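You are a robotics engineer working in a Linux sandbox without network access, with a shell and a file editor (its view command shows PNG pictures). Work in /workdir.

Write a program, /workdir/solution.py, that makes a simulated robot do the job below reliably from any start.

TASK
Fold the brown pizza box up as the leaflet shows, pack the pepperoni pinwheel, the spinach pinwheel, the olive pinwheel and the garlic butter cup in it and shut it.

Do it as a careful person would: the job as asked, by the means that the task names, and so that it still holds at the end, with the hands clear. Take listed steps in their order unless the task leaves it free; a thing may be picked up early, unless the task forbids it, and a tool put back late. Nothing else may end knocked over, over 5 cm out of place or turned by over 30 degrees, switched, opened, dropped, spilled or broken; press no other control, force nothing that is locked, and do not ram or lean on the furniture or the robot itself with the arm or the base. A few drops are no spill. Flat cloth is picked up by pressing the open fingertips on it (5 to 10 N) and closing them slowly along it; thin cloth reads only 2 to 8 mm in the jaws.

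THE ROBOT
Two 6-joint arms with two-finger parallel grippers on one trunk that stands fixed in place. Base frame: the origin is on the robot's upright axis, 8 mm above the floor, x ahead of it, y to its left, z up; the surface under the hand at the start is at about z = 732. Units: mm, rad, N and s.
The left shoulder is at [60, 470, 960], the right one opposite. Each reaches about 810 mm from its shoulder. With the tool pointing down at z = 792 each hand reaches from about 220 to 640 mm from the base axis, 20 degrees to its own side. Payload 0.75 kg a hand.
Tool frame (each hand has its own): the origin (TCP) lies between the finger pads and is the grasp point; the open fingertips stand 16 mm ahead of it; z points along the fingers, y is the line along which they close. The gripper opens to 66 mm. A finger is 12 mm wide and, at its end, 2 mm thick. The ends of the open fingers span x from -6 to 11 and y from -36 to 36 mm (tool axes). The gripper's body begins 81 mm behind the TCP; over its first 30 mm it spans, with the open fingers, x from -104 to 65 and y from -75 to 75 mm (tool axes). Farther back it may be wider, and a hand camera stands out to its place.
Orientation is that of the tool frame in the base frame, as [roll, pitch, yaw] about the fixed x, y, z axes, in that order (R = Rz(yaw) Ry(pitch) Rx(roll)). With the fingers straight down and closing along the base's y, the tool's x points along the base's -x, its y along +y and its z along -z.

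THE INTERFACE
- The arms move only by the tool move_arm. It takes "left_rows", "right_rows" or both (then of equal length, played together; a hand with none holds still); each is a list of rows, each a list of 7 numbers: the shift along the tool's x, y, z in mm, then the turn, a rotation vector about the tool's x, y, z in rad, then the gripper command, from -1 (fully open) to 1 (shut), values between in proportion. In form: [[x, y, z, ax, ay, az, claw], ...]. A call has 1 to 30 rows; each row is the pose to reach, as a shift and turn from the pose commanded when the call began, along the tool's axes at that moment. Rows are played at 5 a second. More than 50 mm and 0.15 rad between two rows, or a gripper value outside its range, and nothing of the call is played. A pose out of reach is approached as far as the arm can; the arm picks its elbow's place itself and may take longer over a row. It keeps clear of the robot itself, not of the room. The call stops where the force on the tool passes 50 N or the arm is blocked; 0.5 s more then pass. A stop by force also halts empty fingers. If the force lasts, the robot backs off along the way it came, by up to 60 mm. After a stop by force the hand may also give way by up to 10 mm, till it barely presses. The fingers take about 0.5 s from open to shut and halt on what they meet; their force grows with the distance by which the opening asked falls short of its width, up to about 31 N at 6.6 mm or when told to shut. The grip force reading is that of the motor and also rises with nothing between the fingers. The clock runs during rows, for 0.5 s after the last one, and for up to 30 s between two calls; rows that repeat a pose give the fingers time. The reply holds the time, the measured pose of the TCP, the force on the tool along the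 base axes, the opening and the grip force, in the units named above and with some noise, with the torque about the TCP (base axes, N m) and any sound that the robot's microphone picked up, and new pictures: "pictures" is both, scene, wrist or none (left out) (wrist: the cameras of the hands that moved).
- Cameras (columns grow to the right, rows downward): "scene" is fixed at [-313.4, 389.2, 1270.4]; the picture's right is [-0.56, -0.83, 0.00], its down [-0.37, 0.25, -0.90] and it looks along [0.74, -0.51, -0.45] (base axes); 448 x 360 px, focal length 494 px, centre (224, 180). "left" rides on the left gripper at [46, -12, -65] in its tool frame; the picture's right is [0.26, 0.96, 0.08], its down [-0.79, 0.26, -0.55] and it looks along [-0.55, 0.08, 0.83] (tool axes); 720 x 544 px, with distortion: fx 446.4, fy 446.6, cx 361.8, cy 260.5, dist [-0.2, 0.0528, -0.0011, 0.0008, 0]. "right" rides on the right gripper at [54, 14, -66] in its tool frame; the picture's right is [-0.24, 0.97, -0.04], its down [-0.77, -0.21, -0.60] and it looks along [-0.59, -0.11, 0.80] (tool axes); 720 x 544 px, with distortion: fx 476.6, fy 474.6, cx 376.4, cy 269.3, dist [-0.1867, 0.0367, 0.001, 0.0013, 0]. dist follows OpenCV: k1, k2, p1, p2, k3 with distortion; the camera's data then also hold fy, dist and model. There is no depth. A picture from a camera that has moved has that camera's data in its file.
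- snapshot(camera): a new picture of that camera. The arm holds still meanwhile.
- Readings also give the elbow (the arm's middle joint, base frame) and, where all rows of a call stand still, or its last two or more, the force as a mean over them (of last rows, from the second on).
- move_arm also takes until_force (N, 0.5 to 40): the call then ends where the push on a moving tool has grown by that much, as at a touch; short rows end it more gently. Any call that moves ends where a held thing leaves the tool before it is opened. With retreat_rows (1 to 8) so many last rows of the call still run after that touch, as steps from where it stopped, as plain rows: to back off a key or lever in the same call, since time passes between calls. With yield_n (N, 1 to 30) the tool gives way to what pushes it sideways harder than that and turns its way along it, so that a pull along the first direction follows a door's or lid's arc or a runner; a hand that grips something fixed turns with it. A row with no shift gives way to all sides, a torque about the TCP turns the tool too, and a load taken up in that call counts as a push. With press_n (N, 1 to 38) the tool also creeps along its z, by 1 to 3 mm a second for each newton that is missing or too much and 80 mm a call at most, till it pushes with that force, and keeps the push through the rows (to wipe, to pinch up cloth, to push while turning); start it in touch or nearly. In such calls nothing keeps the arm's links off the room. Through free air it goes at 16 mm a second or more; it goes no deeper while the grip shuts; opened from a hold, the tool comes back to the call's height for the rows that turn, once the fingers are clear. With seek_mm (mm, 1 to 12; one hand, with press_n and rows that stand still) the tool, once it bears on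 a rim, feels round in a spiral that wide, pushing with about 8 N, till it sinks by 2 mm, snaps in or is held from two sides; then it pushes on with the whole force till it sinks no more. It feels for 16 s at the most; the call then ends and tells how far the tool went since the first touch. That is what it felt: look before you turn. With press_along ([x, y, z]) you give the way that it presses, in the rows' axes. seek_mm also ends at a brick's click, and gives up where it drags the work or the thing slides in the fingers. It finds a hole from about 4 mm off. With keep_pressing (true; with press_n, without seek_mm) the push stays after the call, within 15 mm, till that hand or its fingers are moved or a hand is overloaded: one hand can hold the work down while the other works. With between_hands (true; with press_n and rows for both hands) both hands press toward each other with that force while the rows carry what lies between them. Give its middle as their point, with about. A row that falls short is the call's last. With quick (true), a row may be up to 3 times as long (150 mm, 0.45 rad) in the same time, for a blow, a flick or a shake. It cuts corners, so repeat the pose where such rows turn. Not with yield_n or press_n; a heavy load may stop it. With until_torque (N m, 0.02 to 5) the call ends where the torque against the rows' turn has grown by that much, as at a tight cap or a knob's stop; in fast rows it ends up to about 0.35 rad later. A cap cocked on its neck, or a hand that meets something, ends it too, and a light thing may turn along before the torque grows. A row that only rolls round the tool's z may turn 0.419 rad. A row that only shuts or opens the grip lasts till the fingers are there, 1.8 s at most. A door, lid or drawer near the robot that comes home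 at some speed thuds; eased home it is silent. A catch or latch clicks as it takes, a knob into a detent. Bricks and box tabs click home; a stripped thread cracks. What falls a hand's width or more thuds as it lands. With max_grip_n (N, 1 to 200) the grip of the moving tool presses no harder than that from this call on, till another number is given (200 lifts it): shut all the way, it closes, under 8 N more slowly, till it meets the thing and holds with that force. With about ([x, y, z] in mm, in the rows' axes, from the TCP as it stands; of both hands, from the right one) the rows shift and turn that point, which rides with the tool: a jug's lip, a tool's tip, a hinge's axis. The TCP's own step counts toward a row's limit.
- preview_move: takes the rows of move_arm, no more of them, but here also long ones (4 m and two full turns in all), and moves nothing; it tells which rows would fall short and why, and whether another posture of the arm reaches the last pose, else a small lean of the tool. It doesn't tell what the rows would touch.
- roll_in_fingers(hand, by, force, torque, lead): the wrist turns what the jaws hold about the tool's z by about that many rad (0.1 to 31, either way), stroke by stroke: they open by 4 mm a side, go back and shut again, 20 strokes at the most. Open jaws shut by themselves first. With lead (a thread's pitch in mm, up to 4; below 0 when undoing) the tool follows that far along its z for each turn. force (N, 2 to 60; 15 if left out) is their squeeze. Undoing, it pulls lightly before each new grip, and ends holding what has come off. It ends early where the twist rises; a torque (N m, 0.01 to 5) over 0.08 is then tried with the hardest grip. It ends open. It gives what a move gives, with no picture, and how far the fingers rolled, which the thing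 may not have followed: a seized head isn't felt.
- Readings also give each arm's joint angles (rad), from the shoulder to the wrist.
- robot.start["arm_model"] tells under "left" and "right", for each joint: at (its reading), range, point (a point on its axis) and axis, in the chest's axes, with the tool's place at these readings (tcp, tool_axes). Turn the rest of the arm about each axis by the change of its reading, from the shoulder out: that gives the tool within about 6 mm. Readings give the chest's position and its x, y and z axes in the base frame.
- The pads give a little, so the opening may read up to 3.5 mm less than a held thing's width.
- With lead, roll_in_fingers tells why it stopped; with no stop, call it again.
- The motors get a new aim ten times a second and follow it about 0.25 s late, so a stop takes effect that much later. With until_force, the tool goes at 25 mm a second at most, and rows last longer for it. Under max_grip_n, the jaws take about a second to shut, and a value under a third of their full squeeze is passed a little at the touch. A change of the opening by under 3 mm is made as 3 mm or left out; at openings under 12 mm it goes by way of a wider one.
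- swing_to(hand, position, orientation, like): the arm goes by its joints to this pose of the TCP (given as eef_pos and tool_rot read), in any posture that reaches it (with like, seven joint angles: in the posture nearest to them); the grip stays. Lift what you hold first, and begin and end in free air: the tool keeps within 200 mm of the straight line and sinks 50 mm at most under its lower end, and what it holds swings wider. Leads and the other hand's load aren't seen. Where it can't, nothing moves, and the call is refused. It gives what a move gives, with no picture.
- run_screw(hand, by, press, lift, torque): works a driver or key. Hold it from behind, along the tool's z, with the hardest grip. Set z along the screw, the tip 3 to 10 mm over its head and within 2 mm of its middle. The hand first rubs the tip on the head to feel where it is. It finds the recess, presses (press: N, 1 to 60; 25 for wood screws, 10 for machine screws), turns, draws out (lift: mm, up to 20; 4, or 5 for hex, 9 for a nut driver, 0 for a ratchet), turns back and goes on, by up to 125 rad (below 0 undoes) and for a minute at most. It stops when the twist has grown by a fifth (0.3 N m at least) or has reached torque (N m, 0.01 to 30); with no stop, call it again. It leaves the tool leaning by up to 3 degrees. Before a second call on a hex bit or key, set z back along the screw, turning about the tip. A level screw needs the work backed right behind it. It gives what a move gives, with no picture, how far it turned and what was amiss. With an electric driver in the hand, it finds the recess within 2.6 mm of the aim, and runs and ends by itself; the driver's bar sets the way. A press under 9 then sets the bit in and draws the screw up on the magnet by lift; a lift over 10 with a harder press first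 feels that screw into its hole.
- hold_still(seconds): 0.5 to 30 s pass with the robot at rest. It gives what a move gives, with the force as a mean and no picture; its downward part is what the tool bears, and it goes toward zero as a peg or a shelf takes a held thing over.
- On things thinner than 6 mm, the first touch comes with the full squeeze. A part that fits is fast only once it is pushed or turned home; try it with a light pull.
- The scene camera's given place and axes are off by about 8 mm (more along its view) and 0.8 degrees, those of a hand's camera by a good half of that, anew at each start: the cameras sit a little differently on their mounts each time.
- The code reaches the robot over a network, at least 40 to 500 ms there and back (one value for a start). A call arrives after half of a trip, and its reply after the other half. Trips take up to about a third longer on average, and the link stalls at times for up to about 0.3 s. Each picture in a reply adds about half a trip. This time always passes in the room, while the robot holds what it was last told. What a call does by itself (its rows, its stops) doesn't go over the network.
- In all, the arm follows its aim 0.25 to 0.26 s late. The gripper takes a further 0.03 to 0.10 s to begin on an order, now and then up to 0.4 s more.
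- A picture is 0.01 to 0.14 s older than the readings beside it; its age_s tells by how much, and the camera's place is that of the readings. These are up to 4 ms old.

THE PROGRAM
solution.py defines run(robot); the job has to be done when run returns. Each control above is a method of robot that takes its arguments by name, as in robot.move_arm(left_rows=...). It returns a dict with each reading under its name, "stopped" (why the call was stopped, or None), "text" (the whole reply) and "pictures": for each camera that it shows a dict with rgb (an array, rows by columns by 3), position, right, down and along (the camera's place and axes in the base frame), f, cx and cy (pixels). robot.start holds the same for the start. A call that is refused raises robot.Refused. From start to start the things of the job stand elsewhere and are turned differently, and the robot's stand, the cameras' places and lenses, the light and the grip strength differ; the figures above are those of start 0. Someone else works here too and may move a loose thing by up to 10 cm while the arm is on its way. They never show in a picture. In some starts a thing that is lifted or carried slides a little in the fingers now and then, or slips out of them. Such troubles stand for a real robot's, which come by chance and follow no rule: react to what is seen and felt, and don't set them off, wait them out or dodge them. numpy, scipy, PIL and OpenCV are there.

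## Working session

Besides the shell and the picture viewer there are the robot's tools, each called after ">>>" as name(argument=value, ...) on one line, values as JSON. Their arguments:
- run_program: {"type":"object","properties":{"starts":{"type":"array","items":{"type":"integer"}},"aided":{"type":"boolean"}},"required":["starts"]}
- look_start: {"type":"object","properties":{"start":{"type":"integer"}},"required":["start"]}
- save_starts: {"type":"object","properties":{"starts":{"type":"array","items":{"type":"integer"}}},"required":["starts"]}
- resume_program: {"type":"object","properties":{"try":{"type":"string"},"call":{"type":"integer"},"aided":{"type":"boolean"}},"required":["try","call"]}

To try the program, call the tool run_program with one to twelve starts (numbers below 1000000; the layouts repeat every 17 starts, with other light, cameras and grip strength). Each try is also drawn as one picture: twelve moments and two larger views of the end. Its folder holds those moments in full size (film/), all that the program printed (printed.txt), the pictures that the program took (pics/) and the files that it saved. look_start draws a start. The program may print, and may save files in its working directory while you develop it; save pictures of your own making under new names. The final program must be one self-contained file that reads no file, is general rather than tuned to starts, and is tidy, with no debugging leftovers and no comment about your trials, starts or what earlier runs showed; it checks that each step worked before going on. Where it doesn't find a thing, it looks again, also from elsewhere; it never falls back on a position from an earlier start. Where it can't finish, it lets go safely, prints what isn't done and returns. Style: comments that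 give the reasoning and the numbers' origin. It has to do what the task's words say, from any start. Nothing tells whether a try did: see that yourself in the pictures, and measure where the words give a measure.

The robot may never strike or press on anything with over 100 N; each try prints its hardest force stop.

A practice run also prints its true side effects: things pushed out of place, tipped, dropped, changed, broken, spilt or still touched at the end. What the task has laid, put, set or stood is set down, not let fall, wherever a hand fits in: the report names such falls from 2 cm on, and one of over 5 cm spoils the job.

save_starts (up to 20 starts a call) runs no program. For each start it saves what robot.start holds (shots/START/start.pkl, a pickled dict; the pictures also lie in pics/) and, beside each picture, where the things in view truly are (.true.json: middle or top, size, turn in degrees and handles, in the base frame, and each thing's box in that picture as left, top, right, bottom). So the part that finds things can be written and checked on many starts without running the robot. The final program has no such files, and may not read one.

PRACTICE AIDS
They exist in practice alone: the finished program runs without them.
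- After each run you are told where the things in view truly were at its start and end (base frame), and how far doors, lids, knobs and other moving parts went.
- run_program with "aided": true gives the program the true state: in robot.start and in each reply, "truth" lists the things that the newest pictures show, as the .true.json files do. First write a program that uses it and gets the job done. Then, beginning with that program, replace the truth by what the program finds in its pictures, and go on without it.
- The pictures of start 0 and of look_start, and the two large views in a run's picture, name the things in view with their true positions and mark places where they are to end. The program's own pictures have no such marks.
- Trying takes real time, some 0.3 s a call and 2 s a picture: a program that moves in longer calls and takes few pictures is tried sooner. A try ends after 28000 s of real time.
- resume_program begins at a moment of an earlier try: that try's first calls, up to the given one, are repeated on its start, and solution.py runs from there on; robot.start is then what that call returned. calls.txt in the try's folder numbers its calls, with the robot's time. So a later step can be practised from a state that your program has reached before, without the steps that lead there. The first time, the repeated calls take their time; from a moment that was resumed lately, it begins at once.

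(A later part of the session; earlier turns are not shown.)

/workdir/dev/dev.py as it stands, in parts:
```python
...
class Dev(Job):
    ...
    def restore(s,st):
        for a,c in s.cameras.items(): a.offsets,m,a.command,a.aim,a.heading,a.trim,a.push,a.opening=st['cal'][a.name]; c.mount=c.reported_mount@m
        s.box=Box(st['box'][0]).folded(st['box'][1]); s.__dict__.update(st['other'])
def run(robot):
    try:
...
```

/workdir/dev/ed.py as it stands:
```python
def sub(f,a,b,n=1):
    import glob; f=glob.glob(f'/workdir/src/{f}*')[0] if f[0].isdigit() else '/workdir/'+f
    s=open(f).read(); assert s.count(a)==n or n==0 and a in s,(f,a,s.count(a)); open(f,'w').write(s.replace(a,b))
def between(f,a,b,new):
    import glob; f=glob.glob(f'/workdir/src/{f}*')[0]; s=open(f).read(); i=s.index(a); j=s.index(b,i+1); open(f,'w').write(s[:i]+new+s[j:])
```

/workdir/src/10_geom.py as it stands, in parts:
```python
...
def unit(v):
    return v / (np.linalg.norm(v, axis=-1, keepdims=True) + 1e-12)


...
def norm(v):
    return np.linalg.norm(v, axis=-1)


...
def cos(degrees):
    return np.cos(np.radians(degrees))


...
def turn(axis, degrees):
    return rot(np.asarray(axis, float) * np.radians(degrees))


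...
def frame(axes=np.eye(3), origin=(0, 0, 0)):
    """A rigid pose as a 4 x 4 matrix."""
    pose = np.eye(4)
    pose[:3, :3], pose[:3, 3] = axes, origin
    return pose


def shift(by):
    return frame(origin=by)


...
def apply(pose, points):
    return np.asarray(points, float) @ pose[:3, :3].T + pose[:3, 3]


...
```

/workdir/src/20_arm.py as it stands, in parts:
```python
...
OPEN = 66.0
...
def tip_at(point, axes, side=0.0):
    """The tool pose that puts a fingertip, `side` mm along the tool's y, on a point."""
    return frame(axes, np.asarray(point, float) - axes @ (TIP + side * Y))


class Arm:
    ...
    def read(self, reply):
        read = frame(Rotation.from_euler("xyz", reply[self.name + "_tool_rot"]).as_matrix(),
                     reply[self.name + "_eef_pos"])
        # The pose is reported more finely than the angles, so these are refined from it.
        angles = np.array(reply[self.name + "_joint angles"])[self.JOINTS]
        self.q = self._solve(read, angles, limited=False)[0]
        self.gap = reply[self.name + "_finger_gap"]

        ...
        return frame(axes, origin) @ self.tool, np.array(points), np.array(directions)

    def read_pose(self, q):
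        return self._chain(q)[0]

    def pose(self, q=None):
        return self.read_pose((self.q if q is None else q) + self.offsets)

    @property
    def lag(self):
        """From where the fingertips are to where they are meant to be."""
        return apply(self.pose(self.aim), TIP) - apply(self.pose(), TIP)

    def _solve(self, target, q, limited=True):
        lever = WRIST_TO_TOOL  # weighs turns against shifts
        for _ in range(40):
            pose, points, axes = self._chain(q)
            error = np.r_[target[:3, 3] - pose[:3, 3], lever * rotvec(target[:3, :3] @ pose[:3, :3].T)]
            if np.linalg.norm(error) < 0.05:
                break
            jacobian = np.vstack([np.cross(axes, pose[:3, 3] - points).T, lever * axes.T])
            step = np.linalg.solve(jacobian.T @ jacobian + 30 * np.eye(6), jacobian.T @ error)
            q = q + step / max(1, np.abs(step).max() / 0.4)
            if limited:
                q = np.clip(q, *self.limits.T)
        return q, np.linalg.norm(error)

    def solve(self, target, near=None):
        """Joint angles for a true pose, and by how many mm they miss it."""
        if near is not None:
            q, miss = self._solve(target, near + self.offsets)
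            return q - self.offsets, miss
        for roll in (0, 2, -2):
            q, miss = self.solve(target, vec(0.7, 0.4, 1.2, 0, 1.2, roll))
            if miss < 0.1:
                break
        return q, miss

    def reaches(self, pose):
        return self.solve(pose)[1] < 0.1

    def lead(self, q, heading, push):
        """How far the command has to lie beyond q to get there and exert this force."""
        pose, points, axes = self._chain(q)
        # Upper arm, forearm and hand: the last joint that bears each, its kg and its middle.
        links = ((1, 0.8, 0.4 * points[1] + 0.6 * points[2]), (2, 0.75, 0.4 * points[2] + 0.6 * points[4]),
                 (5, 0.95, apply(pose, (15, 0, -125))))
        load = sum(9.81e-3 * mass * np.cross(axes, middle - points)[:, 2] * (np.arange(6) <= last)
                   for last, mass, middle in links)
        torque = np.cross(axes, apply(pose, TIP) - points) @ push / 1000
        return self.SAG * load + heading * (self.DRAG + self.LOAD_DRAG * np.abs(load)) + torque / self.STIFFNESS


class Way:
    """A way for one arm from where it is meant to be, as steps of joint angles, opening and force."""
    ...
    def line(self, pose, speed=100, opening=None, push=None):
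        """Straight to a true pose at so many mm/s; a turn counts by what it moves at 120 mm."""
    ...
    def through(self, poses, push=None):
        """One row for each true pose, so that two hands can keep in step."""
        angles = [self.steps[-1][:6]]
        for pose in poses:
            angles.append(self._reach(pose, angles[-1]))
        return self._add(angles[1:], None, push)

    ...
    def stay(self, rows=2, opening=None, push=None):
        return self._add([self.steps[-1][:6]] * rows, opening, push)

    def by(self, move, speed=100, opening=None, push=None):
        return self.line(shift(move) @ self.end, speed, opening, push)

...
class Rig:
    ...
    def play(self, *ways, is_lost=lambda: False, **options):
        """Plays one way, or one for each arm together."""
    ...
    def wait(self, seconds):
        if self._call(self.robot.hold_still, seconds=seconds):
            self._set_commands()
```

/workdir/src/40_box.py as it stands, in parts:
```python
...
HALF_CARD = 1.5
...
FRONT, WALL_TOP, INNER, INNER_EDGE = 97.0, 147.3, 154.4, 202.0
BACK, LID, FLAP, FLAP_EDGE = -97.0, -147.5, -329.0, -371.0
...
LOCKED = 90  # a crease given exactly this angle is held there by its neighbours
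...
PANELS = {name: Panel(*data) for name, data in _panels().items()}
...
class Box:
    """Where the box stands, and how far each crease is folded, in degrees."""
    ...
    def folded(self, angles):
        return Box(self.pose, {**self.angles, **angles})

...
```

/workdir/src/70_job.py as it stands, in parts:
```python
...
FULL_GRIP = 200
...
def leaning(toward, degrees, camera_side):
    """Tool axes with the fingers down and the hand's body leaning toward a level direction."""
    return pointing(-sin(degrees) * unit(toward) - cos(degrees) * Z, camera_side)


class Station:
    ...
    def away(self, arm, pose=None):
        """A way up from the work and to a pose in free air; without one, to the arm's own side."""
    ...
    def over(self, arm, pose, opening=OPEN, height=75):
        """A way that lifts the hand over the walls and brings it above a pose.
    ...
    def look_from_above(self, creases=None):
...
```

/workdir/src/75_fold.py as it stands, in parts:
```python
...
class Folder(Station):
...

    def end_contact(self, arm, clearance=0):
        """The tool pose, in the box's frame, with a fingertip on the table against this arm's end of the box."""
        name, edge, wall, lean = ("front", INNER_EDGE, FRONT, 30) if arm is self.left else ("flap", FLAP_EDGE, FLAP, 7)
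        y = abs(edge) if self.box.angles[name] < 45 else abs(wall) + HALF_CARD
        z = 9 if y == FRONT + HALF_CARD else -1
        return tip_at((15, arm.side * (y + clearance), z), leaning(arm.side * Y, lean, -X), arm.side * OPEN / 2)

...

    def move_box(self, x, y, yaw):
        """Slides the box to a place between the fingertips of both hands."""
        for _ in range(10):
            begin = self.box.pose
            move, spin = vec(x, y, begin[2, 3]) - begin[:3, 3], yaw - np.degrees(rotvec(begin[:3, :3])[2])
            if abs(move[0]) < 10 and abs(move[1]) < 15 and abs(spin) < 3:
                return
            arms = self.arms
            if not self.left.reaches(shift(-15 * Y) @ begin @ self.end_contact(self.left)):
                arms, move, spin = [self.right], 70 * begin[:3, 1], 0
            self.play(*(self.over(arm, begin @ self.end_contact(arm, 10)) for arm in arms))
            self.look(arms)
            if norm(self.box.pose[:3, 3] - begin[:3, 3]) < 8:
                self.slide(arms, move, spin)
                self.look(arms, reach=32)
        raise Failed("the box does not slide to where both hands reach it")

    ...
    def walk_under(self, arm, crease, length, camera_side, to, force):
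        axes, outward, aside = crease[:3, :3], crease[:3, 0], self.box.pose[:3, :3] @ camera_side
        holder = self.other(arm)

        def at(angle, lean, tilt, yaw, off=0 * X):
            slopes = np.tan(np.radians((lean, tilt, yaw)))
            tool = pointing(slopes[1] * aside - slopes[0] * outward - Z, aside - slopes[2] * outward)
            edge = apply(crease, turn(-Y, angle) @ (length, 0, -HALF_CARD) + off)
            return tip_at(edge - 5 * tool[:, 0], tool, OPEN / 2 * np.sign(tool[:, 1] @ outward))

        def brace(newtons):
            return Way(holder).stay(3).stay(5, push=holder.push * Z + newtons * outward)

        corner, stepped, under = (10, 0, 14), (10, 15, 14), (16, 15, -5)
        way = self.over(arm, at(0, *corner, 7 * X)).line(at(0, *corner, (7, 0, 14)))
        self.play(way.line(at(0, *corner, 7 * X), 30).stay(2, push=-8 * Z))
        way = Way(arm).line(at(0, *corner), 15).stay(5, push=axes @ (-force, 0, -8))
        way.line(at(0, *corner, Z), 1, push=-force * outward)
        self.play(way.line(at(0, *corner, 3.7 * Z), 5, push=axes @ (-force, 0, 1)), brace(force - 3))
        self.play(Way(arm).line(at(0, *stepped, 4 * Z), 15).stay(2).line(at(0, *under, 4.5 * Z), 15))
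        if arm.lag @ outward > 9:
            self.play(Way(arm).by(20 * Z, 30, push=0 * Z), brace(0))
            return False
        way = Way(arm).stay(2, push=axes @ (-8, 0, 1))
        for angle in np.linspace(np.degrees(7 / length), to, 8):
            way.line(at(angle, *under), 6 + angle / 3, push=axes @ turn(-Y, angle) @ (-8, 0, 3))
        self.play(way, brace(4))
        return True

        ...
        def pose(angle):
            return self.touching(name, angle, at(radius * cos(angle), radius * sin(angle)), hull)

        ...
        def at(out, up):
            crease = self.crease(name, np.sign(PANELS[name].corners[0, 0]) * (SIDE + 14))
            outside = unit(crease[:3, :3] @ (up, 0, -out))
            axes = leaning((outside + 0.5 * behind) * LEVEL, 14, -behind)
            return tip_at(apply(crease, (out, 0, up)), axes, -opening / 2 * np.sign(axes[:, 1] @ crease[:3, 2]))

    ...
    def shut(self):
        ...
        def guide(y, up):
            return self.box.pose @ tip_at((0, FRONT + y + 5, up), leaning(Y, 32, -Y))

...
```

View /workdir/runs/049_start107/film.png

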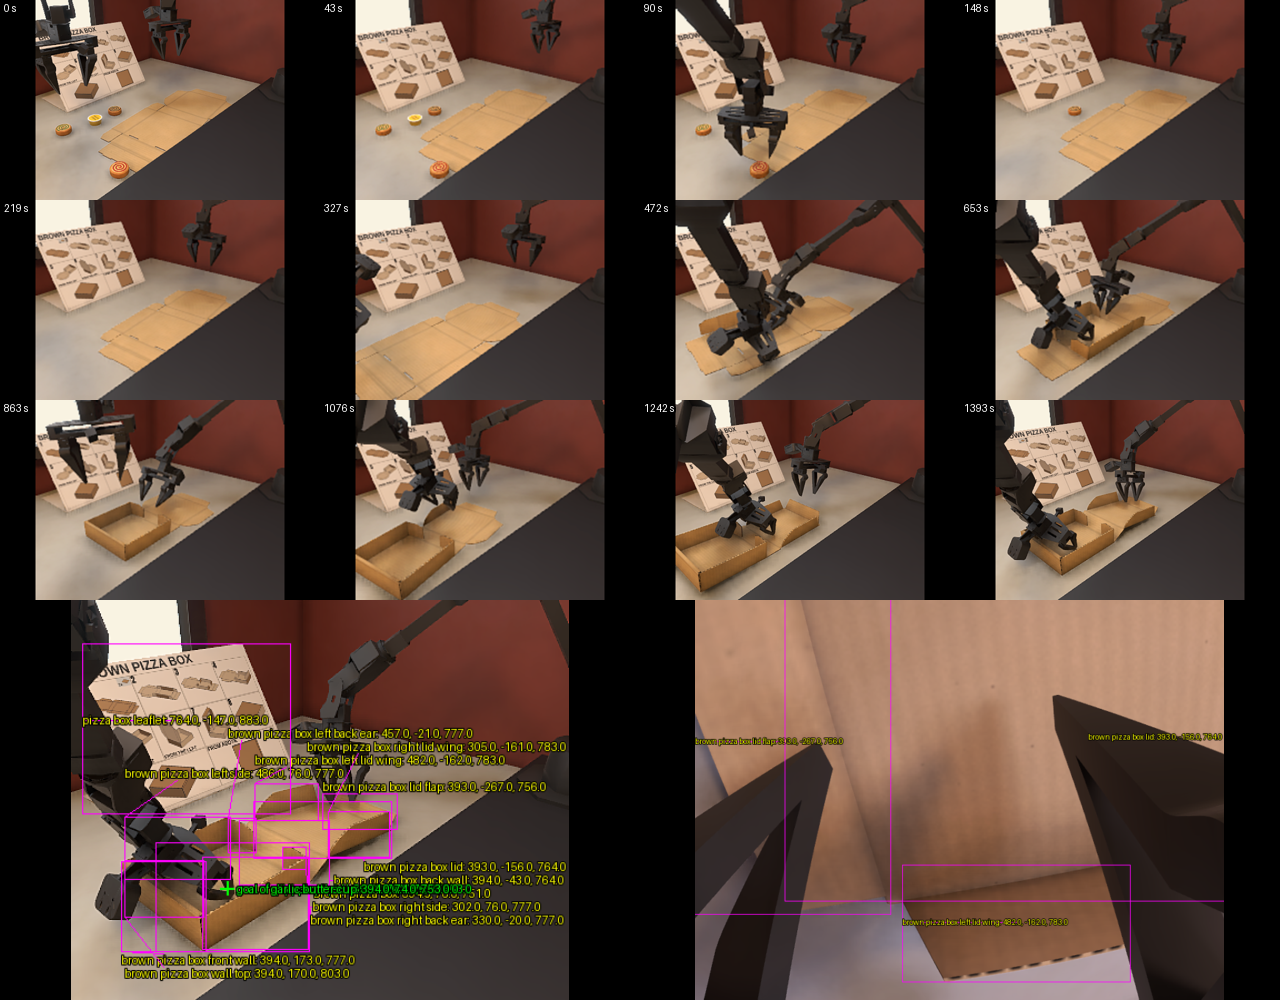

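```bash
cd /workdir && cat > /tmp/e.py <<'EOF'
exec(open('/workdir/dev/ed.py').read())
between('75','    def end_contact(self','    def move_box(self','''    @property
    def overhang(self):
        """How far the folded flap leans out over the end of the lid."""
        return (FLAP - FLAP_EDGE) * max(0, cos(self.box.angles["flap"])) * (self.box.angles["flap"] > 45)

    def end_contact(self, arm, clearance=None):
        """The tool pose, in the box's frame, with a fingertip at this arm's end of the box.

        Without a clearance, it is where the finger can come down freely.
        """
        if arm is self.left:
            y, z, lean = (INNER_EDGE, -1, 30) if self.box.angles["front"] < 45 else (FRONT + HALF_CARD, 9, 30)
        else:
            y, z, lean = (FLAP_EDGE, -1, 7) if self.box.angles["flap"] < 45 else (FLAP - HALF_CARD, -1, 12)
        if clearance is None:
            clearance = 10 + self.overhang * (arm is self.right)
        return tip_at((15, y + arm.side * clearance, z), leaning(arm.side * Y, lean, -X), arm.side * OPEN / 2)

    def slide(self, arms, move, spin):
        begin = self.box.pose
        down = {self.left: -5 * Z * (self.box.angles["front"] < 45), self.right: -5 * Z}
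        beside = {arm: begin @ self.end_contact(arm) for arm in arms}
        self.play(*(self.over(arm, beside[arm]).line(shift(12 * Z) @ beside[arm])
                    .line(begin @ self.end_contact(arm, 10), 30).stay(2, push=down[arm]) for arm in arms))
        rows = int((norm(move) + 6 * abs(spin)) / 8) + 2
        path = [frame(turn(Z, spin * part) @ begin[:3, :3], begin[:3, 3] + move * part)
                for part in np.linspace(0, 1, rows)]
        ways = []
        for arm in arms:
            contact = self.end_contact(arm, 0)
            drag = 4 * unit(((path[-1] - begin) @ contact)[:3, 3])
            way = Way(arm).through([begin @ self.end_contact(arm, gap) for gap in (7, 4, 2, 0)])
            grip = down[arm] - 5 * arm.side * begin[:3, 1]
            ways.append(way.stay(3, push=grip).stay(1, push=grip + drag).through([pose @ contact for pose in path]))
        self.play(*ways)
        self.box.pose = path[-1]
        self.play(*(Way(arm).line(path[-1] @ self.end_contact(arm), 30, push=down[arm] / 3).by(80 * Z, push=0 * Z)
                    for arm in arms))

''')
sub('75','''shift(-15 * Y) @ begin @ self.end_contact(self.left))''','''shift(-15 * Y) @ begin @ self.end_contact(self.left, 0))''')
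sub('75','''self.over(arm, begin @ self.end_contact(arm, 10)) for arm in arms''','''self.over(arm, begin @ self.end_contact(arm)) for arm in arms''')
sub('75','''        way = self.over(arm, at(0, *corner, 7 * X)).line(at(0, *corner, (7, 0, 14)))
''','''        beside = at(0, *corner, (7 + self.overhang, 0, 14))
        way = self.over(arm, beside).line(beside)
''')
sub('dev/dev.py',"s.__dict__.update(st['other'])","""s.__dict__.update(st['other'])
        if s.box.angles['inner']>75: s.box.angles.update({k:90 for k in PANELS if k.endswith(("side","front ear","front","top","inner"))})""")
EOF
python3 /tmp/e.py
./mk all 047_102 front 047_116 front 047_107 nwing -n
```

```text
resume runs/047_start102 312
resume runs/047_start116 329
resume runs/047_start107 432
```

>>> resume_program(try="047_start107", call=432, aided=true)

```text
start 107: the program ran to its end; ended at 1571 s after 146 calls; force stops 0; side effects: none; picture: runs/050_start107/film.png
truly, at the start (base frame, mm): brown pizza box middle [326.0, -90.0, 751.0], turned -173.0 degrees; pepperoni pinwheel middle [278.0, 136.0, 760.0], turned 138.0 degrees; brown pizza box inside top [326.0, -92.0, 753.0], turned -173.0 degrees; spinach pinwheel middle [554.0, 134.0, 760.0], turned -94.0 degrees; olive pinwheel middle [535.0, -58.0, 760.0], turned 17.0 degrees; garlic butter cup middle [529.0, 31.0, 760.0], turned -4.0 degrees; brown pizza box back wall middle [340.0, -212.0, 751.0], turned to -0.0 degrees (shut 90.0, open 0.0); brown pizza box left back ear middle [456.0, -198.0, 751.0], turned to 0.0 degrees (shut 90.0, open 0.0); brown pizza box inner wall middle [306.0, 88.0, 751.0], turned to 0.0 degrees (shut 90.0, open 0.0); brown pizza box left side middle [442.0, -77.0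, 751.0], turned to 0.0 degrees (shut 90.0, open 0.0); brown pizza box wall top middle [309.0, 60.0, 751.0], turned to -0.0 degrees (shut 90.0, open 0.0); brown pizza box left front ear middle [428.0, 45.0, 751.0], turned to -0.0 degrees (shut 90.0, open 0.0); brown pizza box lid middle [353.0, -328.0, 751.0], turned to 0.0 degrees (shut 90.0, open 0.0); brown pizza box front wall middle [312.0, 31.0, 751.0], turned to -0.0 degrees (shut 90.0, open 0.0); brown pizza box left lid wing middle [460.0, -319.0, 751.0], turned to 0.0 degrees (shut 90.0, open 0.0); brown pizza box right lid wing middle [247.0, -344.0, 751.0], turned to 0.0 degrees (shut 90.0, open 0.0)
truly, at the end (base frame, mm): brown pizza box middle [396.0, 61.0, 751.0], turned -178.0 degrees; pepperoni pinwheel middle [435.0, 21.0, 763.0], turned 161.0 degrees; brown pizza box inside top [396.0, 59.0, 753.0], turned -178.0 degrees; spinach pinwheel middle [364.0, 20.0, 763.0], turned -114.0 degrees; olive pinwheel middle [361.0, 90.0, 763.0], turned 36.0 degrees; garlic butter cup middle [432.0, 93.0, 763.0], turned 24.0 degrees; brown pizza box wall top middle [393.0, 155.0, 803.0], turned to 87.4 degrees (shut 90.0, open 0.0); brown pizza box front wall middle [393.0, 158.0, 777.0], turned to 89.4 degrees (shut 90.0, open 0.0); brown pizza box inner wall middle [393.0, 151.0, 778.0], turned to 91.8 degrees (shut 90.0, open 0.0); brown pizza box lid middle [399.0, -39.0, 880.0], turned to 54.2 degrees (shut 90.0, open 0.0); brown pizza box right side middle [304.0, 58.0, 777.0], turned to 89.1 degrees (shut 90.0, open 0.0); brown pizza box right lid wing middle [310.0, -22.0, 877.0], turned to 86.0 degrees (shut 90.0, open 0.0); brown pizza box back wall middle [399.0, -51.0, 772.0], turned to 52.9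 degrees (shut 90.0, open 0.0); brown pizza box lid flap middle [397.0, 6.0, 978.0], turned to 42.6 degrees (shut 90.0, open 0.0); brown pizza box left side middle [488.0, 64.0, 777.0], turned to 89.1 degrees (shut 90.0, open 0.0); brown pizza box right back ear middle [335.0, -36.0, 777.0], turned to 86.7 degrees (shut 90.0, open 0.0)
truly, parts that move: brown pizza box back wall turns from 90 (shut) to 0 (open) degrees: -0 at the start, -0 to 90.5 on the way, 52.9 at the end; brown pizza box left back ear turns from 90 (shut) to 0 (open) degrees: 0 at the start, 0 to 90 on the way, 84.9 at the end; brown pizza box inner wall turns from 90 (shut) to 0 (open) degrees: 0 at the start, 0 to 91.8 on the way, 91.8 at the end; brown pizza box left side turns from 90 (shut) to 0 (open) degrees: 0 at the start, 0 to 89.1 on the way, 89.1 at the end; brown pizza box wall top turns from 90 (shut) to 0 (open) degrees: -0 at the start, -0 to 87.6 on the way, 87.4 at the end; brown pizza box left front ear turns from 90 (shut) to 0 (open) degrees: -0 at the start, -0 to -0 on the way, -0 at the end; brown pizza box lid turns from 90 (shut) to 0 (open) degrees: 0 at the start, -2.8 to 87.6 on the way, 54.2 at the end; brown pizza box front wall turns from 90 (shut) to 0 (open) degrees: -0 at the start, -0 to 90.5 on the way, 89.4 at the end
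```

```bash
cd /workdir && cat > lg <<'EOF'
#!/bin/bash
# ./lg run_start 'from regex' ['to regex'] [width] : compact log part
cat runs/${1/_/*}/printed.txt | awk "/$2/,/${3:-ZZZZ}/" | grep -v "view_from\|look_from_above\|^ *$" | sed 's/  */ /g; s/\[ /[/g; s/\. / /g; s/\.\]/]/g; s/ \]/]/g' | python3 -c "
import sys,re
last={}
for l in sys.stdin:
    l=l.rstrip()
    if ' | ' in l:
        a,b=l.split(' | ',1); m=re.match(r'(.*?yaw \S+(?: tilt \S+)?)(.*)',b); o=[]
        if m:
            if last.get('p')!=m[1]: o.append(m[1]); last['p']=m[1]
            for k,s,v in re.findall(r'(\w+)([=?])(-?\d+)',m[2]):
                if s=='=' and last.get(k)!=v: o.append(k+s+v); last[k]=v
        l=a+(' | '+' '.join(o) if o else '')
    print(l[:${4:-200}])
"
EOF
chmod +x lg; ./lg 050_107 'STEP open' 'DONE open'; ./lg 050_107 'STEP shut' TROUBLE
```

```text
STEP open call 476
[478 1253s] P move_box:1066 l[16 80 73] d[1 0.2 -0.4] F[1 -0 2] g65/0.0 r[13 -322 74] d[-2 -1.5 0] F[-5 -4 1] g66/0.1 | 405 175 751 yaw -1 front=89 top=88 back=4 lid=-1 flap=72 fS=89 fBE=82 fW=89 nS=8
[480] L move_box:1067 n117 0.93 e[1.4 -2.5 0.8] fBE:87/82 nBE:92/83 nW:81/86
[481 1257s] P slide:1039 l[15 82 25] d[-0.2 1.9 -0.6] F[-0 1 2] g65/0.0 r[14 -310 4] d[-1.2 -1.8 -1.6] F[-4 -5 8] g66/0.1 | inner=92
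[482 1263s] P slide:1051 l[5 -40 29] d[-1.3 -6.1 3.7] F[-3 8 1] g66/2.6 r[11 -404 4] d[-0.6 -1.7 -1.6] F[6 1 0] g66/0.0 | 395 64 753 yaw 0 tilt 1 front=90 back=5 lid=-2
[483 1266s] P slide:1053 l[16 81 106] d[1.3 0.9 0.2] F[0 -0 -3] g65/0.1 r[14 -321 86] d[-1 -0.5 -0.1] F[-2 0 -4] g66/0.0 | 395 64 751 yaw -0 front=89
[485] L move_box:1070 n145 0.91 e[0.3 -2.5 1.4] back:0/5 fBE:88/82 nBE:92/83 nW:81/86
[486 1273s] P hold:1013 l[1 -1 74] d[0.8 -0.5 0.7] F[1 -0 2] g65/0.1
[488] L hold:1014 n87 0.89 e[-0.8 -2.9 1.6] back:0/5 fBE:88/82 nBE:94/83 nW:81/86
[489 1278s] P press:1009 l[-1 -0 3] d[-0.8 -0.2 -1.5] F[-1 1 28] g65/0.1 | 396 63 751 yaw -0
[490 1280s] P prise_up:1090 r[0 -298 73] d[0.1 0.4 -0.6] F[1 1 3] g66/0.1
[491] L prise_up:1091 n45 0.98 e[4.4 -3.9 1.2] back:0/5 fBE:88/82 nBE:94/83 nW:81/86
[492 1284s] P walk_under:1112 r[11 -308 3] d[-1.5 -1 -0.8] F[-5 -3 14] g66/0.0 | back=4
[493 1289s] P walk_under:1115 r[9 -295 10] d[-3.5 5.5 2.9] F[-3 -9 -4] g66/0.1 l[-6 1 3] d[-0.6 -0.7 -1.5] F[-0 7 25] g65/0.0 | back=6 flap=75
[494 1295s] P walk_under:1116 r[2 -291 16] d[-0.3 7.1 3.9] F[5 -4 -3] g66/0.6 | 397 63 751 yaw 1 back=4 flap=74
[495 1300s] P walk_under:1123 r[1 -288 41] d[-0.8 9.2 6] F[-2 -4 -5] g66/0.1 l[-5 1 3] d[0.4 -0.7 -1.4] F[-2 6 23] g65/0.0 | back=11 flap=73
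[497 1312s] P raise_back:1299 r[1 -28 221] d[0.9 -2 0.4] F[-6 -9 -3] g66/0.1 | 397 63 751 yaw 0 back=90 lid=14 flap=72 fBE=90 nBE=90
[499 1325s] P raise_back:1304 r[0 -313 198] d[0.3 1.2 1.7] F[7 2 -1] g66/0.0 | back=38 fBE=85 nBE=85
[501] L raise_back:1306 n256 0.91 e[-0 1 0.2] back:38/38 fW:85/89 nBE:94/85 nW:81/86
[503 1336s] P open_lid:1350 l[-40 259 162] d[0 -3.1 1] F[5 -2 -1] g65/0.0 | 396 63 751 yaw 1
[505 1338s] DONE open
STEP shut call 560
[561 1471s] P shut:1363 l[0 103 40] d[0.4 -0.6 0.1] F[-5 4 2] g66/0.1 | 396 63 751 yaw 1 front=89 top=88 inner=92 flap=72 fS=89 fBE=85 nS=89 nBE=85 nW=86
[562 1478s] P shut:1365 r[0 -348 152] d[0.2 -0.5 1.3] F[1 -1 1] g0/23.7 | fW=89
[564 1492s] P shut:1374 r[2 -2 78] d[1.6 -1.5 2.5] F[-6 -9 2] g0/23.9 | 396 64 751 yaw 0 front=90 back=90 lid=73 nW=87
[565 1495s] P shut:1375 l[1 90 58] d[1.1 4 -4.7] F[-3 6 -2] g66/0.0 | 396 68 751 yaw 1 front=89 lid=71 flap=105
[566 1496s] P shut:1376 r[2 4 81] d[1.8 2.4 14] F[-6 -9 9] g0/23.6 | 397 70 751 yaw 1 flap=109
[567 1498s] P shut:1377 l[1 104 40] d[1.3 0.5 -0.3] F[-4 3 2] g66/0.1 | 396 58 751 yaw 1 lid=79 flap=72 nW=88
[568 1502s] P shut:1379 r[4 8 65] d[3.6 3.2 11.6] F[-4 -14 20] g0/23.4 | 399 62 751 yaw 1 front=90 lid=82 flap=67
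[570 1521s] P shut:1381 l[-39 264 162] d[0.7 -0.1 0.6] F[5 -3 -1] g66/0.1 | 396 61 751 yaw 2 top=87 lid=88 flap=21
[571 1526s] P shut:1382 r[-1 6 85] d[-1.2 0.8 1.9] F[-1 -2 -4] g0/23.6 | front=89 back=86 lid=76 flap=42 nW=87
[572 1531s] P shut:1383 r[-48 -395 163] d[0.3 0.8 1.2] F[4 3 -1] g66/0.0 | back=53 lid=54 flap=43 nBE=87 nW=86
[577] L shut:1385 n414 0.87 e[0.1 -1.7 -0.1] back:58/53 lid:48/54 flap:90/43
TROUBLE 578 the lid does not stay shut [('attempt', 1589), ('shut', 1387)]
```

```bash
cd /workdir && cat > /tmp/e.py <<'EOF'
exec(open('/workdir/dev/ed.py').read())
between('75','''        self.play(way.stay(2).line(at(90, 77, 100), 20))''','''        self.box.angles.update({name: LOCKED for name in PANELS if not''','''        self.play(way.stay(2).line(at(90, 76, 100), 20))
        self.play(Way(self.left).line(guide(16, 44)).line(guide(16, 78)).stay(1).line(guide(-19, 77), 20))
        self.play(Way(arm).line(at(90, 84, 100), 7), Way(self.left).line(guide(-15, 60), 8.5))
        self.play(Way(self.left).line(guide(14, 62)).stay(1).line(guide(10, 40)).line(guide(2, 40), 30))
''')
EOF
python3 /tmp/e.py; ./mk all 047_102 front 047_116 front 050_107 pack -n
```

```text
resume runs/047_start102 312
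resume runs/047_start116 329
resume runs/050_start107 560
```

>>> resume_program(try="050_start107", call=560, aided=true)

```text
start 107: the program ran to its end; ended at 1574 s after 20 calls; force stops 0; side effects: none; picture: runs/051_start107/film.png
truly, at the start (base frame, mm): brown pizza box middle [326.0, -90.0, 751.0], turned -173.0 degrees; pepperoni pinwheel middle [278.0, 136.0, 760.0], turned 138.0 degrees; brown pizza box inside top [326.0, -92.0, 753.0], turned -173.0 degrees; spinach pinwheel middle [554.0, 134.0, 760.0], turned -94.0 degrees; olive pinwheel middle [535.0, -58.0, 760.0], turned 17.0 degrees; garlic butter cup middle [529.0, 31.0, 760.0], turned -4.0 degrees; brown pizza box back wall middle [340.0, -212.0, 751.0], turned to -0.0 degrees (shut 90.0, open 0.0); brown pizza box left back ear middle [456.0, -198.0, 751.0], turned to 0.0 degrees (shut 90.0, open 0.0); brown pizza box inner wall middle [306.0, 88.0, 751.0], turned to 0.0 degrees (shut 90.0, open 0.0); brown pizza box left side middle [442.0, -77.0, 751.0], turned to 0.0 degrees (shut 90.0, open 0.0); brown pizza box wall top middle [309.0, 60.0, 751.0], turned to -0.0 degrees (shut 90.0, open 0.0); brown pizza box left front ear middle [428.0, 45.0, 751.0], turned to -0.0 degrees (shut 90.0, open 0.0); brown pizza box lid middle [353.0, -328.0, 751.0], turned to 0.0 degrees (shut 90.0, open 0.0); brown pizza box front wall middle [312.0, 31.0, 751.0], turned to -0.0 degrees (shut 90.0, open 0.0); brown pizza box left lid wing middle [460.0, -319.0, 751.0], turned to 0.0 degrees (shut 90.0, open 0.0); brown pizza box right lid wing middle [247.0, -344.0, 751.0], turned to 0.0 degrees (shut 90.0, open 0.0)
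truly, at the end (base frame, mm): brown pizza box middle [397.0, 56.0, 751.0], turned -179.0 degrees; pepperoni pinwheel middle [435.0, 15.0, 763.0], turned 160.0 degrees; brown pizza box inside top [397.0, 54.0, 753.0], turned -179.0 degrees; spinach pinwheel middle [364.0, 16.0, 763.0], turned -115.0 degrees; olive pinwheel middle [363.0, 85.0, 763.0], turned 35.0 degrees; garlic butter cup middle [433.0, 87.0, 763.0], turned 24.0 degrees; brown pizza box wall top middle [396.0, 150.0, 803.0], turned to 87.5 degrees (shut 90.0, open 0.0); brown pizza box front wall middle [396.0, 153.0, 777.0], turned to 89.4 degrees (shut 90.0, open 0.0); brown pizza box inner wall middle [396.0, 146.0, 778.0], turned to 91.7 degrees (shut 90.0, open 0.0); brown pizza box lid middle [398.0, -42.0, 879.0], turned to 55.2 degrees (shut 90.0, open 0.0); brown pizza box right lid wing middle [309.0, -23.0, 876.0], turned to 86.0 degrees (shut 90.0, open 0.0); brown pizza box right side middle [305.0, 55.0, 777.0], turned to 89.1 degrees (shut 90.0, open 0.0); brown pizza box back wall middle [398.0, -56.0, 772.0], turned to 53.1 degrees (shut 90.0, open 0.0); brown pizza box right back ear middle [335.0, -39.0, 777.0], turned to 86.7 degrees (shut 90.0, open 0.0); brown pizza box lid flap middle [398.0, 3.0, 979.0], turned to 33.2 degrees (shut 90.0, open 0.0); brown pizza box left side middle [489.0, 57.0, 777.0], turned to 89.1 degrees (shut 90.0, open 0.0)
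truly, parts that move: brown pizza box back wall turns from 90 (shut) to 0 (open) degrees: -0 at the start, -0 to 90.5 on the way, 53.1 at the end; brown pizza box left back ear turns from 90 (shut) to 0 (open) degrees: 0 at the start, 0 to 90.1 on the way, 86.7 at the end; brown pizza box inner wall turns from 90 (shut) to 0 (open) degrees: 0 at the start, 0 to 91.7 on the way, 91.7 at the end; brown pizza box left side turns from 90 (shut) to 0 (open) degrees: 0 at the start, 0 to 89.1 on the way, 89.1 at the end; brown pizza box wall top turns from 90 (shut) to 0 (open) degrees: -0 at the start, -0 to 87.6 on the way, 87.5 at the end; brown pizza box left front ear turns from 90 (shut) to 0 (open) degrees: -0 at the start, -0 to -0 on the way, -0 at the end; brown pizza box lid turns from 90 (shut) to 0 (open) degrees: 0 at the start, -2.8 to 88.2 on the way, 55.2 at the end; brown pizza box front wall turns from 90 (shut) to 0 (open) degrees: -0 at the start, -0 to 90.6 on the way, 89.4 at the end
```

```bash
cd /workdir; ./lg 051_107 'STEP shut' TROUBLE
```

```text
STEP shut call 562
[563 1472s] P shut:1363 l[0 104 40] d[0.3 0.3 0.2] F[-4 2 2] g66/0.2 | 396 63 751 yaw 1 front=89 top=88 inner=92 back=38 flap=72 fS=89 fBE=85 fW=89 nS=89 nFE=90 nBE=85 nW=86
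[564 1479s] P shut:1365 r[-0 -348 152] d[-0.2 -1.1 1.7] F[2 -1 2] g0/24.1
[566 1492s] P shut:1374 r[1 -2 80] d[1.5 -1.5 2.4] F[-6 -9 2] g0/24.4 | 397 64 751 yaw 1 front=90 back=90 lid=72 fBE=90 nBE=90 nW=87
[567 1496s] P shut:1375 l[2 84 78] d[2 0.5 1] F[-4 3 1] g66/0.0 | 396 53 751 yaw 1 front=89 lid=75 flap=84 nW=88
[568 1499s] P shut:1376 r[3 4 76] d[2.9 1.4 12.6] F[-6 -13 9] g0/23.9 l[4 91 60] d[4 3.9 -0] F[2 4 4] g66/0.0 | 398 55 751 yaw 1 front=90 lid=76 flap=83
[569 1502s] P shut:1377 l[1 104 41] d[1.1 0.4 1.3] F[-4 4 2] g66/0.0 | 397 54 751 yaw 1 front=89 lid=81 flap=70
[570 1505s] P shut:1379 r[2 7 59] d[2.3 1.8 5.6] F[-2 -8 16] g0/23.2 | 398 56 751 yaw 1 front=90 lid=85 flap=50
[572 1524s] P shut:1381 l[-38 263 162] d[1.1 -0.2 0.4] F[5 -2 -1] g66/0.0 | 397 56 751 yaw 1 front=89 lid=88 flap=11
[573 1529s] P shut:1382 r[-1 6 85] d[-0.8 0.8 2.3] F[-1 -1 -3] g0/24.5 | back=86 lid=77 flap=33 fBE=89 nBE=89
[574 1534s] P shut:1383 r[-50 -396 164] d[-1.1 0.4 2.2] F[5 4 -0] g66/0.0 | back=53 lid=55 fBE=87 nBE=87 nW=86
[579] L shut:1385 n417 0.82 e[0.3 -2.4 0] back:64/53 lid:41/55 flap:90/33
TROUBLE 580 the lid does not stay shut [('attempt', 1589), ('shut', 1387)]
```

```bash
cd /workdir && cat > /tmp/e.py <<'EOF'
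exec(open('/workdir/dev/ed.py').read())
between('75','    def shut(self):','''        self.look_from_above({"back": (45, 91)''','''    def shut(self):
        arm, forward = self.right, self.box.pose[:3, 1]
        back, lid, flap = (self.box.angles[name] for name in ("back", "lid", "flap"))

        def guide(y, up):
            return self.box.pose @ tip_at((0, FRONT + y, up), leaning(Y, 42, -Y)) @ shift(-5 * X)

        def on_flap(angle):
            panel = Box(shift(-FRONT * Y)).folded({"back": 90, "lid": 70, "flap": angle}).panel("flap")
            return guide(*apply(panel, (0, FLAP - 27, -HALF_CARD))[1:])

        def at(back, lid, along=56):
            point = apply(self.box.folded({"back": back, "lid": lid}).panel("lid"), (0, LID - along, -HALF_CARD))
            axes = leaning(-forward, np.interp(back + lid, (95, 130), (50, 31)), -self.box.pose[:3, 0])
            return tip_at(point, axes, OPEN / 2)

        self.play(self.over(self.left, guide(8, 42)).line(guide(8, 42), 40).line(guide(3, 42), 30))
        behind = shift(10 * Z - 25 * forward) @ at(back - 6, lid, 215)
        self.play(self.away(arm, shift(50 * Z - 20 * forward) @ behind).line(behind).stay(2), max_grip_n=FULL_GRIP)
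        way, nearest = Way(arm).line(at(back - 6, lid, 190)), np.interp(lid, (15, 40), (56, 10))
        for part in np.linspace(0, 1, 8):
            angles = back + (90 - back) * part, lid + 16 * part
            way.line(at(*angles, np.interp(sum(angles), (45, 70, 82, 102), (165, 150, 130, nearest))), 40)
        for angle in np.linspace(lid + 16, 71, 4)[1:]:
            way.line(at(90, angle), 30)
        self.box.angles.update(back=90, lid=70)
        self.play(way.stay(2))
        way = Way(self.left).line(guide(28, 50)).line(guide(28, 110)).stay(1)
        for angle in np.linspace(flap - 25, 108, 5):
            way.line(on_flap(angle), 25, push=-3 * forward * (angle > flap))
        self.play(way, Way(arm).stay(len(way.steps) - 4).stay(3, push=3 * forward))
        self.play(Way(arm).line(at(90, 82), 3, push=3 * forward - 2 * Z), Way(self.left).line(guide(-17, 63), 7).stay(4))
        self.play(Way(self.left).line(guide(14, 65), 40, push=0 * Z).stay(1).line(guide(10, 42)).line(guide(3, 42), 30),
                  Way(arm).stay(2, push=-2 * Z))
        self.box.angles.update({name: LOCKED for name in PANELS if not name.endswith(("floor", "tab"))})
        self.play(Way(arm).line(at(90, 90), 8).stay(5, push=3 * forward - 12 * Z))
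        self.rig.wait(15)
        self.play(Way(arm).stay(3, push=0 * Z).by(30 * Z - 10 * forward, 10))
        self.play(*(self.away(arm) for arm in self.arms))
        self.rig.wait(20)
''')
EOF
python3 /tmp/e.py
./mk all 050_107 pack -n; ./mock 2>&1 | cut -c1-150 | tail -20
```

```text
resume runs/050_start107 560
clear
  FAILED a piece lies where neither hand can take it [('clear_table', 1545)]
seconds 26.2
```

```bash
cd /workdir && cat mock | head -70
```

```text
#!/usr/bin/env python3
"""Runs the built solution.py's STEPS on a kinematic mock; prints reach failures and least clearances per play()."""
import sys,pickle,inspect
exec(open('/workdir/solution.py').read())
from scipy.spatial import cKDTree
class MR:
    mock=1; n=0; Refused=KeyError; start=pickle.load(open('/workdir/shots/7/start.pkl','rb'))
    def say(s,t): pass
    def hold_still(s,**k): return s.start
    def snapshot(s,**k): return s.start
def cloud(gap):
    B=(((-33,33),(-75,75),(-110,-81)),((42,65),(-25,25),(-82,-58)),((-104,-55),(-22,22),(-135,-93)),((-30,30),(-25,25),(-230,-110)))
    P=[(x,y,z) for b in B for x in np.linspace(*b[0],6) for y in np.linspace(*b[1],11) for z in np.linspace(*b[2],7)]
    F=[(x,s*(gap/2+y),16.2-k) for s in(1,-1) for k in np.linspace(0,95,20) for x in np.linspace(max(-30,-2-.34*k-.5*max(0,k-40)),min(22,8+.22*k),4) for y in (min(5,.09*k),min(24,2+.38*k))]
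    return np.array(P),np.array(F)
class M(Dev):
    def let_go(s): raise
    def survey_blank(s,h): return Job.survey_blank(s,h)
    def find_piece(s,*a): pass
    def search_food(s,*a): return [vec(x,y,s.table) for x,y in FOOD]
    def prise_up(s,arm,name,*a): super().prise_up(arm,name,*a); s.box.angles[name]=48 if name=='front' else 5 if name=='back' else 20
    def mplay(s,*ways,**k):
        n=max(len(w.steps) for w in ways); m=dict(hands=999,bench=999,table=999,box=999,leaf=999,elbow=9,wrist=9,roll=0); touch=set()
        for i in range(n):
            for w in ways: st=w.steps[min(i,len(w.steps)-1)]; a=w.arm; a.q=a.aim=st[:6]; a.opening=st[6]; a.gap=max(st[6],50*(inspect.stack(0)[1].function=='carry')); a.push=st[7:]
            C=[]
            for a in (s.left,s.right):
                P,F=(apply(a.pose(),c) for c in cloud(a.gap)); J=a._chain(a.q)[1]; fore=np.vstack([np.linspace(J[2],J[4],12)+d*22 for d in np.r_[np.eye(3),-np.eye(3)]]); P=np.vstack([P,fore]); A=np.vstack([P,F]); C.append(A)
                m['bench']=min(m['bench'],np.maximum(A[:,0]-175,A[:,2]-850).min()); m['table']=min(m['table'],P[:,2].min()-s.table)
                m['leaf']=min(m['leaf'],np.maximum((515+2*s.outward+.72*(A[:,2]-s.table)-A[:,0])*.8,A[:,1]-0).min())
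                if any(w.arm is a for w in ways): m['elbow']=min(m['elbow'],a.q[2]); m['wrist']=min(m['wrist'],a.q[4]); m['roll']=max(m['roll'],abs(a.q[5]),abs(a.q[3]))
                for nm,pn in PANELS.items():
                    l=apply(inverse(s.box.panel(nm)),F)
                    if nm!='floor' and np.hypot(np.maximum(pn.outside_by(l),0),l[:,2]).min()<6: touch.add(a.name[0]+':'+AB.get(nm,nm))
                    l=apply(inverse(s.box.panel(nm)),P); m['box']=min(m['box'],np.hypot(np.maximum(pn.outside_by(l),0),l[:,2]).min())
            m['hands']=min(m['hands'],cKDTree(C[0]).query(C[1])[0].min())
        lim=dict(hands=28,bench=10,table=25,box=12,leaf=5,elbow=.42,wrist=.25); bad={k:round(float(v),2) for k,v in m.items() if (v>2.85 if k=='roll' else v<lim[k])}
        s.rows+=n+4; s.rig.reply=dict(s.rig.reply,clock=s.rig.reply['clock']+99); s.rig.heard+='click'*(k.get('max_grip_n')==9)
        if bad or touch and '-t' in sys.argv: print('  ',*[f'{f.function}:{f.lineno}' for f in inspect.stack(0)[1:3]],bad or '',*sorted(touch))
fit_box=lambda v,b,*a:b; calibrate=lambda *a:0; borne_out=lambda *a,**k:True; HandCamera.look=lambda s:type('V',(),dict(camera=s))
FOOD=[(299,-93),(568,-145),(553,-27),(377,-7)]
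j=M(MR()); j.play=j.rig.play=j.mplay; j.rig.wait=lambda *a,**k:0; j.rows=0; S=dict(zip(KEYS,j.steps())); j.surveys=[(0,[])]
if STATE:
    j.restore(pickle.loads(base64.b64decode(STATE[0][3])))
    for a in j.cameras: a.q=a.aim; a.gap=a.opening
else:
    j.box=Box(frame(turn(Z,1),(431,-347,735))); j.outward=float(sys.argv[1]) if sys.argv[1:2] and sys.argv[1][0]!='-' else 0
for st in STEPS:
    if st=='begin': continue
    print(st)
    try: S[st][1]() if st in S else globals()[st](j)
    except Failed as e: print('  FAILED',e,[(f.name,f.lineno) for f in traceback.extract_tb(sys.exc_info()[2])[1:-1]]); break
print('seconds',j.rows/5)
```

```bash
cd /workdir && ./mk shut 050_107 pack -n; ./mock -t 2>&1 | cut -c1-150 | tail -20
```

```text
resume runs/050_start107 560
shut
   shut:1368 <module>:51  l:front
   shut:1370 <module>:51  l:front
   shut:1378 <module>:51  l:front r:back r:lid
   shut:1382 <module>:51  l:flap l:front r:back r:lid
   shut:1383 <module>:51  l:flap r:back r:lid
   shut:1384 <module>:51  l:flap l:front r:back r:lid
   shut:1387 <module>:51  l:front r:back r:lid
   shut:1389 <module>:51  l:front r:back r:lid
   shut:1390 <module>:51  l:front
seconds 63.0
```

>>> resume_program(try="050_start107", call=560, aided=true)

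```text
start 107: the program ran to its end; ended at 1576 s after 21 calls; force stops 0; side effects: none; picture: runs/052_start107/film.png
truly, at the start (base frame, mm): brown pizza box middle [326.0, -90.0, 751.0], turned -173.0 degrees; pepperoni pinwheel middle [278.0, 136.0, 760.0], turned 138.0 degrees; brown pizza box inside top [326.0, -92.0, 753.0], turned -173.0 degrees; spinach pinwheel middle [554.0, 134.0, 760.0], turned -94.0 degrees; olive pinwheel middle [535.0, -58.0, 760.0], turned 17.0 degrees; garlic butter cup middle [529.0, 31.0, 760.0], turned -4.0 degrees; brown pizza box back wall middle [340.0, -212.0, 751.0], turned to -0.0 degrees (shut 90.0, open 0.0); brown pizza box left back ear middle [456.0, -198.0, 751.0], turned to 0.0 degrees (shut 90.0, open 0.0); brown pizza box inner wall middle [306.0, 88.0, 751.0], turned to 0.0 degrees (shut 90.0, open 0.0); brown pizza box left side middle [442.0, -77.0, 751.0], turned to 0.0 degrees (shut 90.0, open 0.0); brown pizza box wall top middle [309.0, 60.0, 751.0], turned to -0.0 degrees (shut 90.0, open 0.0); brown pizza box left front ear middle [428.0, 45.0, 751.0], turned to -0.0 degrees (shut 90.0, open 0.0); brown pizza box lid middle [353.0, -328.0, 751.0], turned to 0.0 degrees (shut 90.0, open 0.0); brown pizza box front wall middle [312.0, 31.0, 751.0], turned to -0.0 degrees (shut 90.0, open 0.0); brown pizza box left lid wing middle [460.0, -319.0, 751.0], turned to 0.0 degrees (shut 90.0, open 0.0); brown pizza box right lid wing middle [247.0, -344.0, 751.0], turned to 0.0 degrees (shut 90.0, open 0.0)
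truly, at the end (base frame, mm): brown pizza box middle [394.0, 64.0, 751.0], turned -179.0 degrees; brown pizza box wall top middle [393.0, 157.0, 803.0], turned to 87.5 degrees (shut 90.0, open 0.0); brown pizza box front wall middle [393.0, 160.0, 777.0], turned to 89.4 degrees (shut 90.0, open 0.0); brown pizza box right front ear middle [331.0, 156.0, 777.0], turned to 89.6 degrees (shut 90.0, open 0.0); brown pizza box inner wall middle [393.0, 153.0, 778.0], turned to 91.7 degrees (shut 90.0, open 0.0); brown pizza box lid flap middle [393.0, 149.0, 775.0], turned to 85.5 degrees (shut 90.0, open 0.0); brown pizza box lid middle [394.0, 56.0, 799.0], turned to 94.3 degrees (shut 90.0, open 0.0); brown pizza box right side middle [302.0, 63.0, 777.0], turned to 89.6 degrees (shut 90.0, open 0.0); brown pizza box right lid wing middle [306.0, 58.0, 779.0], turned to 88.0 degrees (shut 90.0, open 0.0); brown pizza box left side middle [486.0, 64.0, 777.0], turned to 89.6 degrees (shut 90.0, open 0.0); brown pizza box left lid wing middle [481.0, 60.0, 779.0], turned to 89.1 degrees (shut 90.0, open 0.0); brown pizza box back wall middle [395.0, -34.0, 777.0], turned to 87.6 degrees (shut 90.0, open 0.0)
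truly, parts that move: brown pizza box back wall turns from 90 (shut) to 0 (open) degrees: -0 at the start, -0 to 90.5 on the way, 87.6 at the end; brown pizza box left back ear turns from 90 (shut) to 0 (open) degrees: 0 at the start, 0 to 90 on the way, 89.4 at the end; brown pizza box inner wall turns from 90 (shut) to 0 (open) degrees: 0 at the start, 0 to 91.7 on the way, 91.7 at the end; brown pizza box left side turns from 90 (shut) to 0 (open) degrees: 0 at the start, 0 to 89.6 on the way, 89.6 at the end; brown pizza box wall top turns from 90 (shut) to 0 (open) degrees: -0 at the start, -0 to 87.5 on the way, 87.5 at the end; brown pizza box left front ear turns from 90 (shut) to 0 (open) degrees: -0 at the start, -0 to -0 on the way, -0 at the end; brown pizza box lid turns from 90 (shut) to 0 (open) degrees: 0 at the start, -0.4 to 94.3 on the way, 94.3 at the end; brown pizza box front wall turns from 90 (shut) to 0 (open) degrees: -0 at the start, -0 to 89.5 on the way, 89.4 at the end
```

```bash
cd /workdir; ./lg 052_107 'STEP shut' TROUBLE
```

```text
STEP shut call 562
[563 1474s] P shut:1368 l[2 105 38] d[2.4 1.1 -0.7] F[-4 2 2] g66/0.1 | 396 63 751 yaw 0 front=89 top=88 inner=92 flap=72 fS=89 fBE=85 nS=89 nFE=90 nW=86
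[564 1481s] P shut:1370 r[-0 -368 126] d[-0.2 -0.4 -0.3] F[1 -1 2] g66/0.1 | fW=89
[566 1493s] P shut:1378 r[2 -72 56] d[1.7 0.6 2.4] F[-4 -6 3] g66/0.0 | 396 64 751 yaw 1 front=90 back=90 lid=66 fBE=90 nBE=90
[567 1498s] P shut:1382 l[1 79 84] d[1.1 -1 1.4] F[-4 6 2] g66/0.3 r[1 -71 55] d[0.7 1.9 1.8] F[-2 -7 3] g66/0.1 | 396 63 751 yaw 0 front=89 lid=68 flap=112
[568 1503s] P shut:1383 r[0 -67 48] d[0 3.1 5.6] F[-4 -8 8] g66/0.4 l[0 82 60] d[0.5 -1.5 0.4] F[1 2 1] g66/0.0 | 395 64 751 yaw 1 lid=74 flap=113
[569 1506s] P shut:1384 l[2 104 39] d[1.5 0.1 0] F[-4 4 2] g66/0.0 r[-0 -69 42] d[-0.1 1.2 -0.4] F[-5 -6 4] g66/0.1 | back=88 lid=84 flap=92 fBE=89 nBE=89
[570 1509s] P shut:1387 r[-1 -68 31] d[-1.3 0.9 -3.6] F[-4 -8 12] g66/0.2 | 394 63 751 yaw 1 lid=94 flap=86 fBE=90 nBE=90
[572 1530s] P shut:1389 r[-1 -79 67] d[-1 0.6 1.8] F[4 6 -3] g66/0.0 | 394 64 751 yaw 1 fBE=89 nBE=89
[573 1534s] P shut:1390 l[-37 264 163] d[2.2 0.1 1.2] F[1 -1 -3] g66/0.0 r[-49 -395 163] d[0.3 0.9 1.3] F[5 3 -0] g66/0.0 | 394 64 751 yaw 0 fS=90 nS=90 nW=88
[578] L shut:1392 n308 0.99 e[-0.1 -1.7 -0] back:90/88 lid:89/94 flap:90/86
[581 1576s] DONE shut | 394 64 751 yaw 1
[581 1576s] END
```

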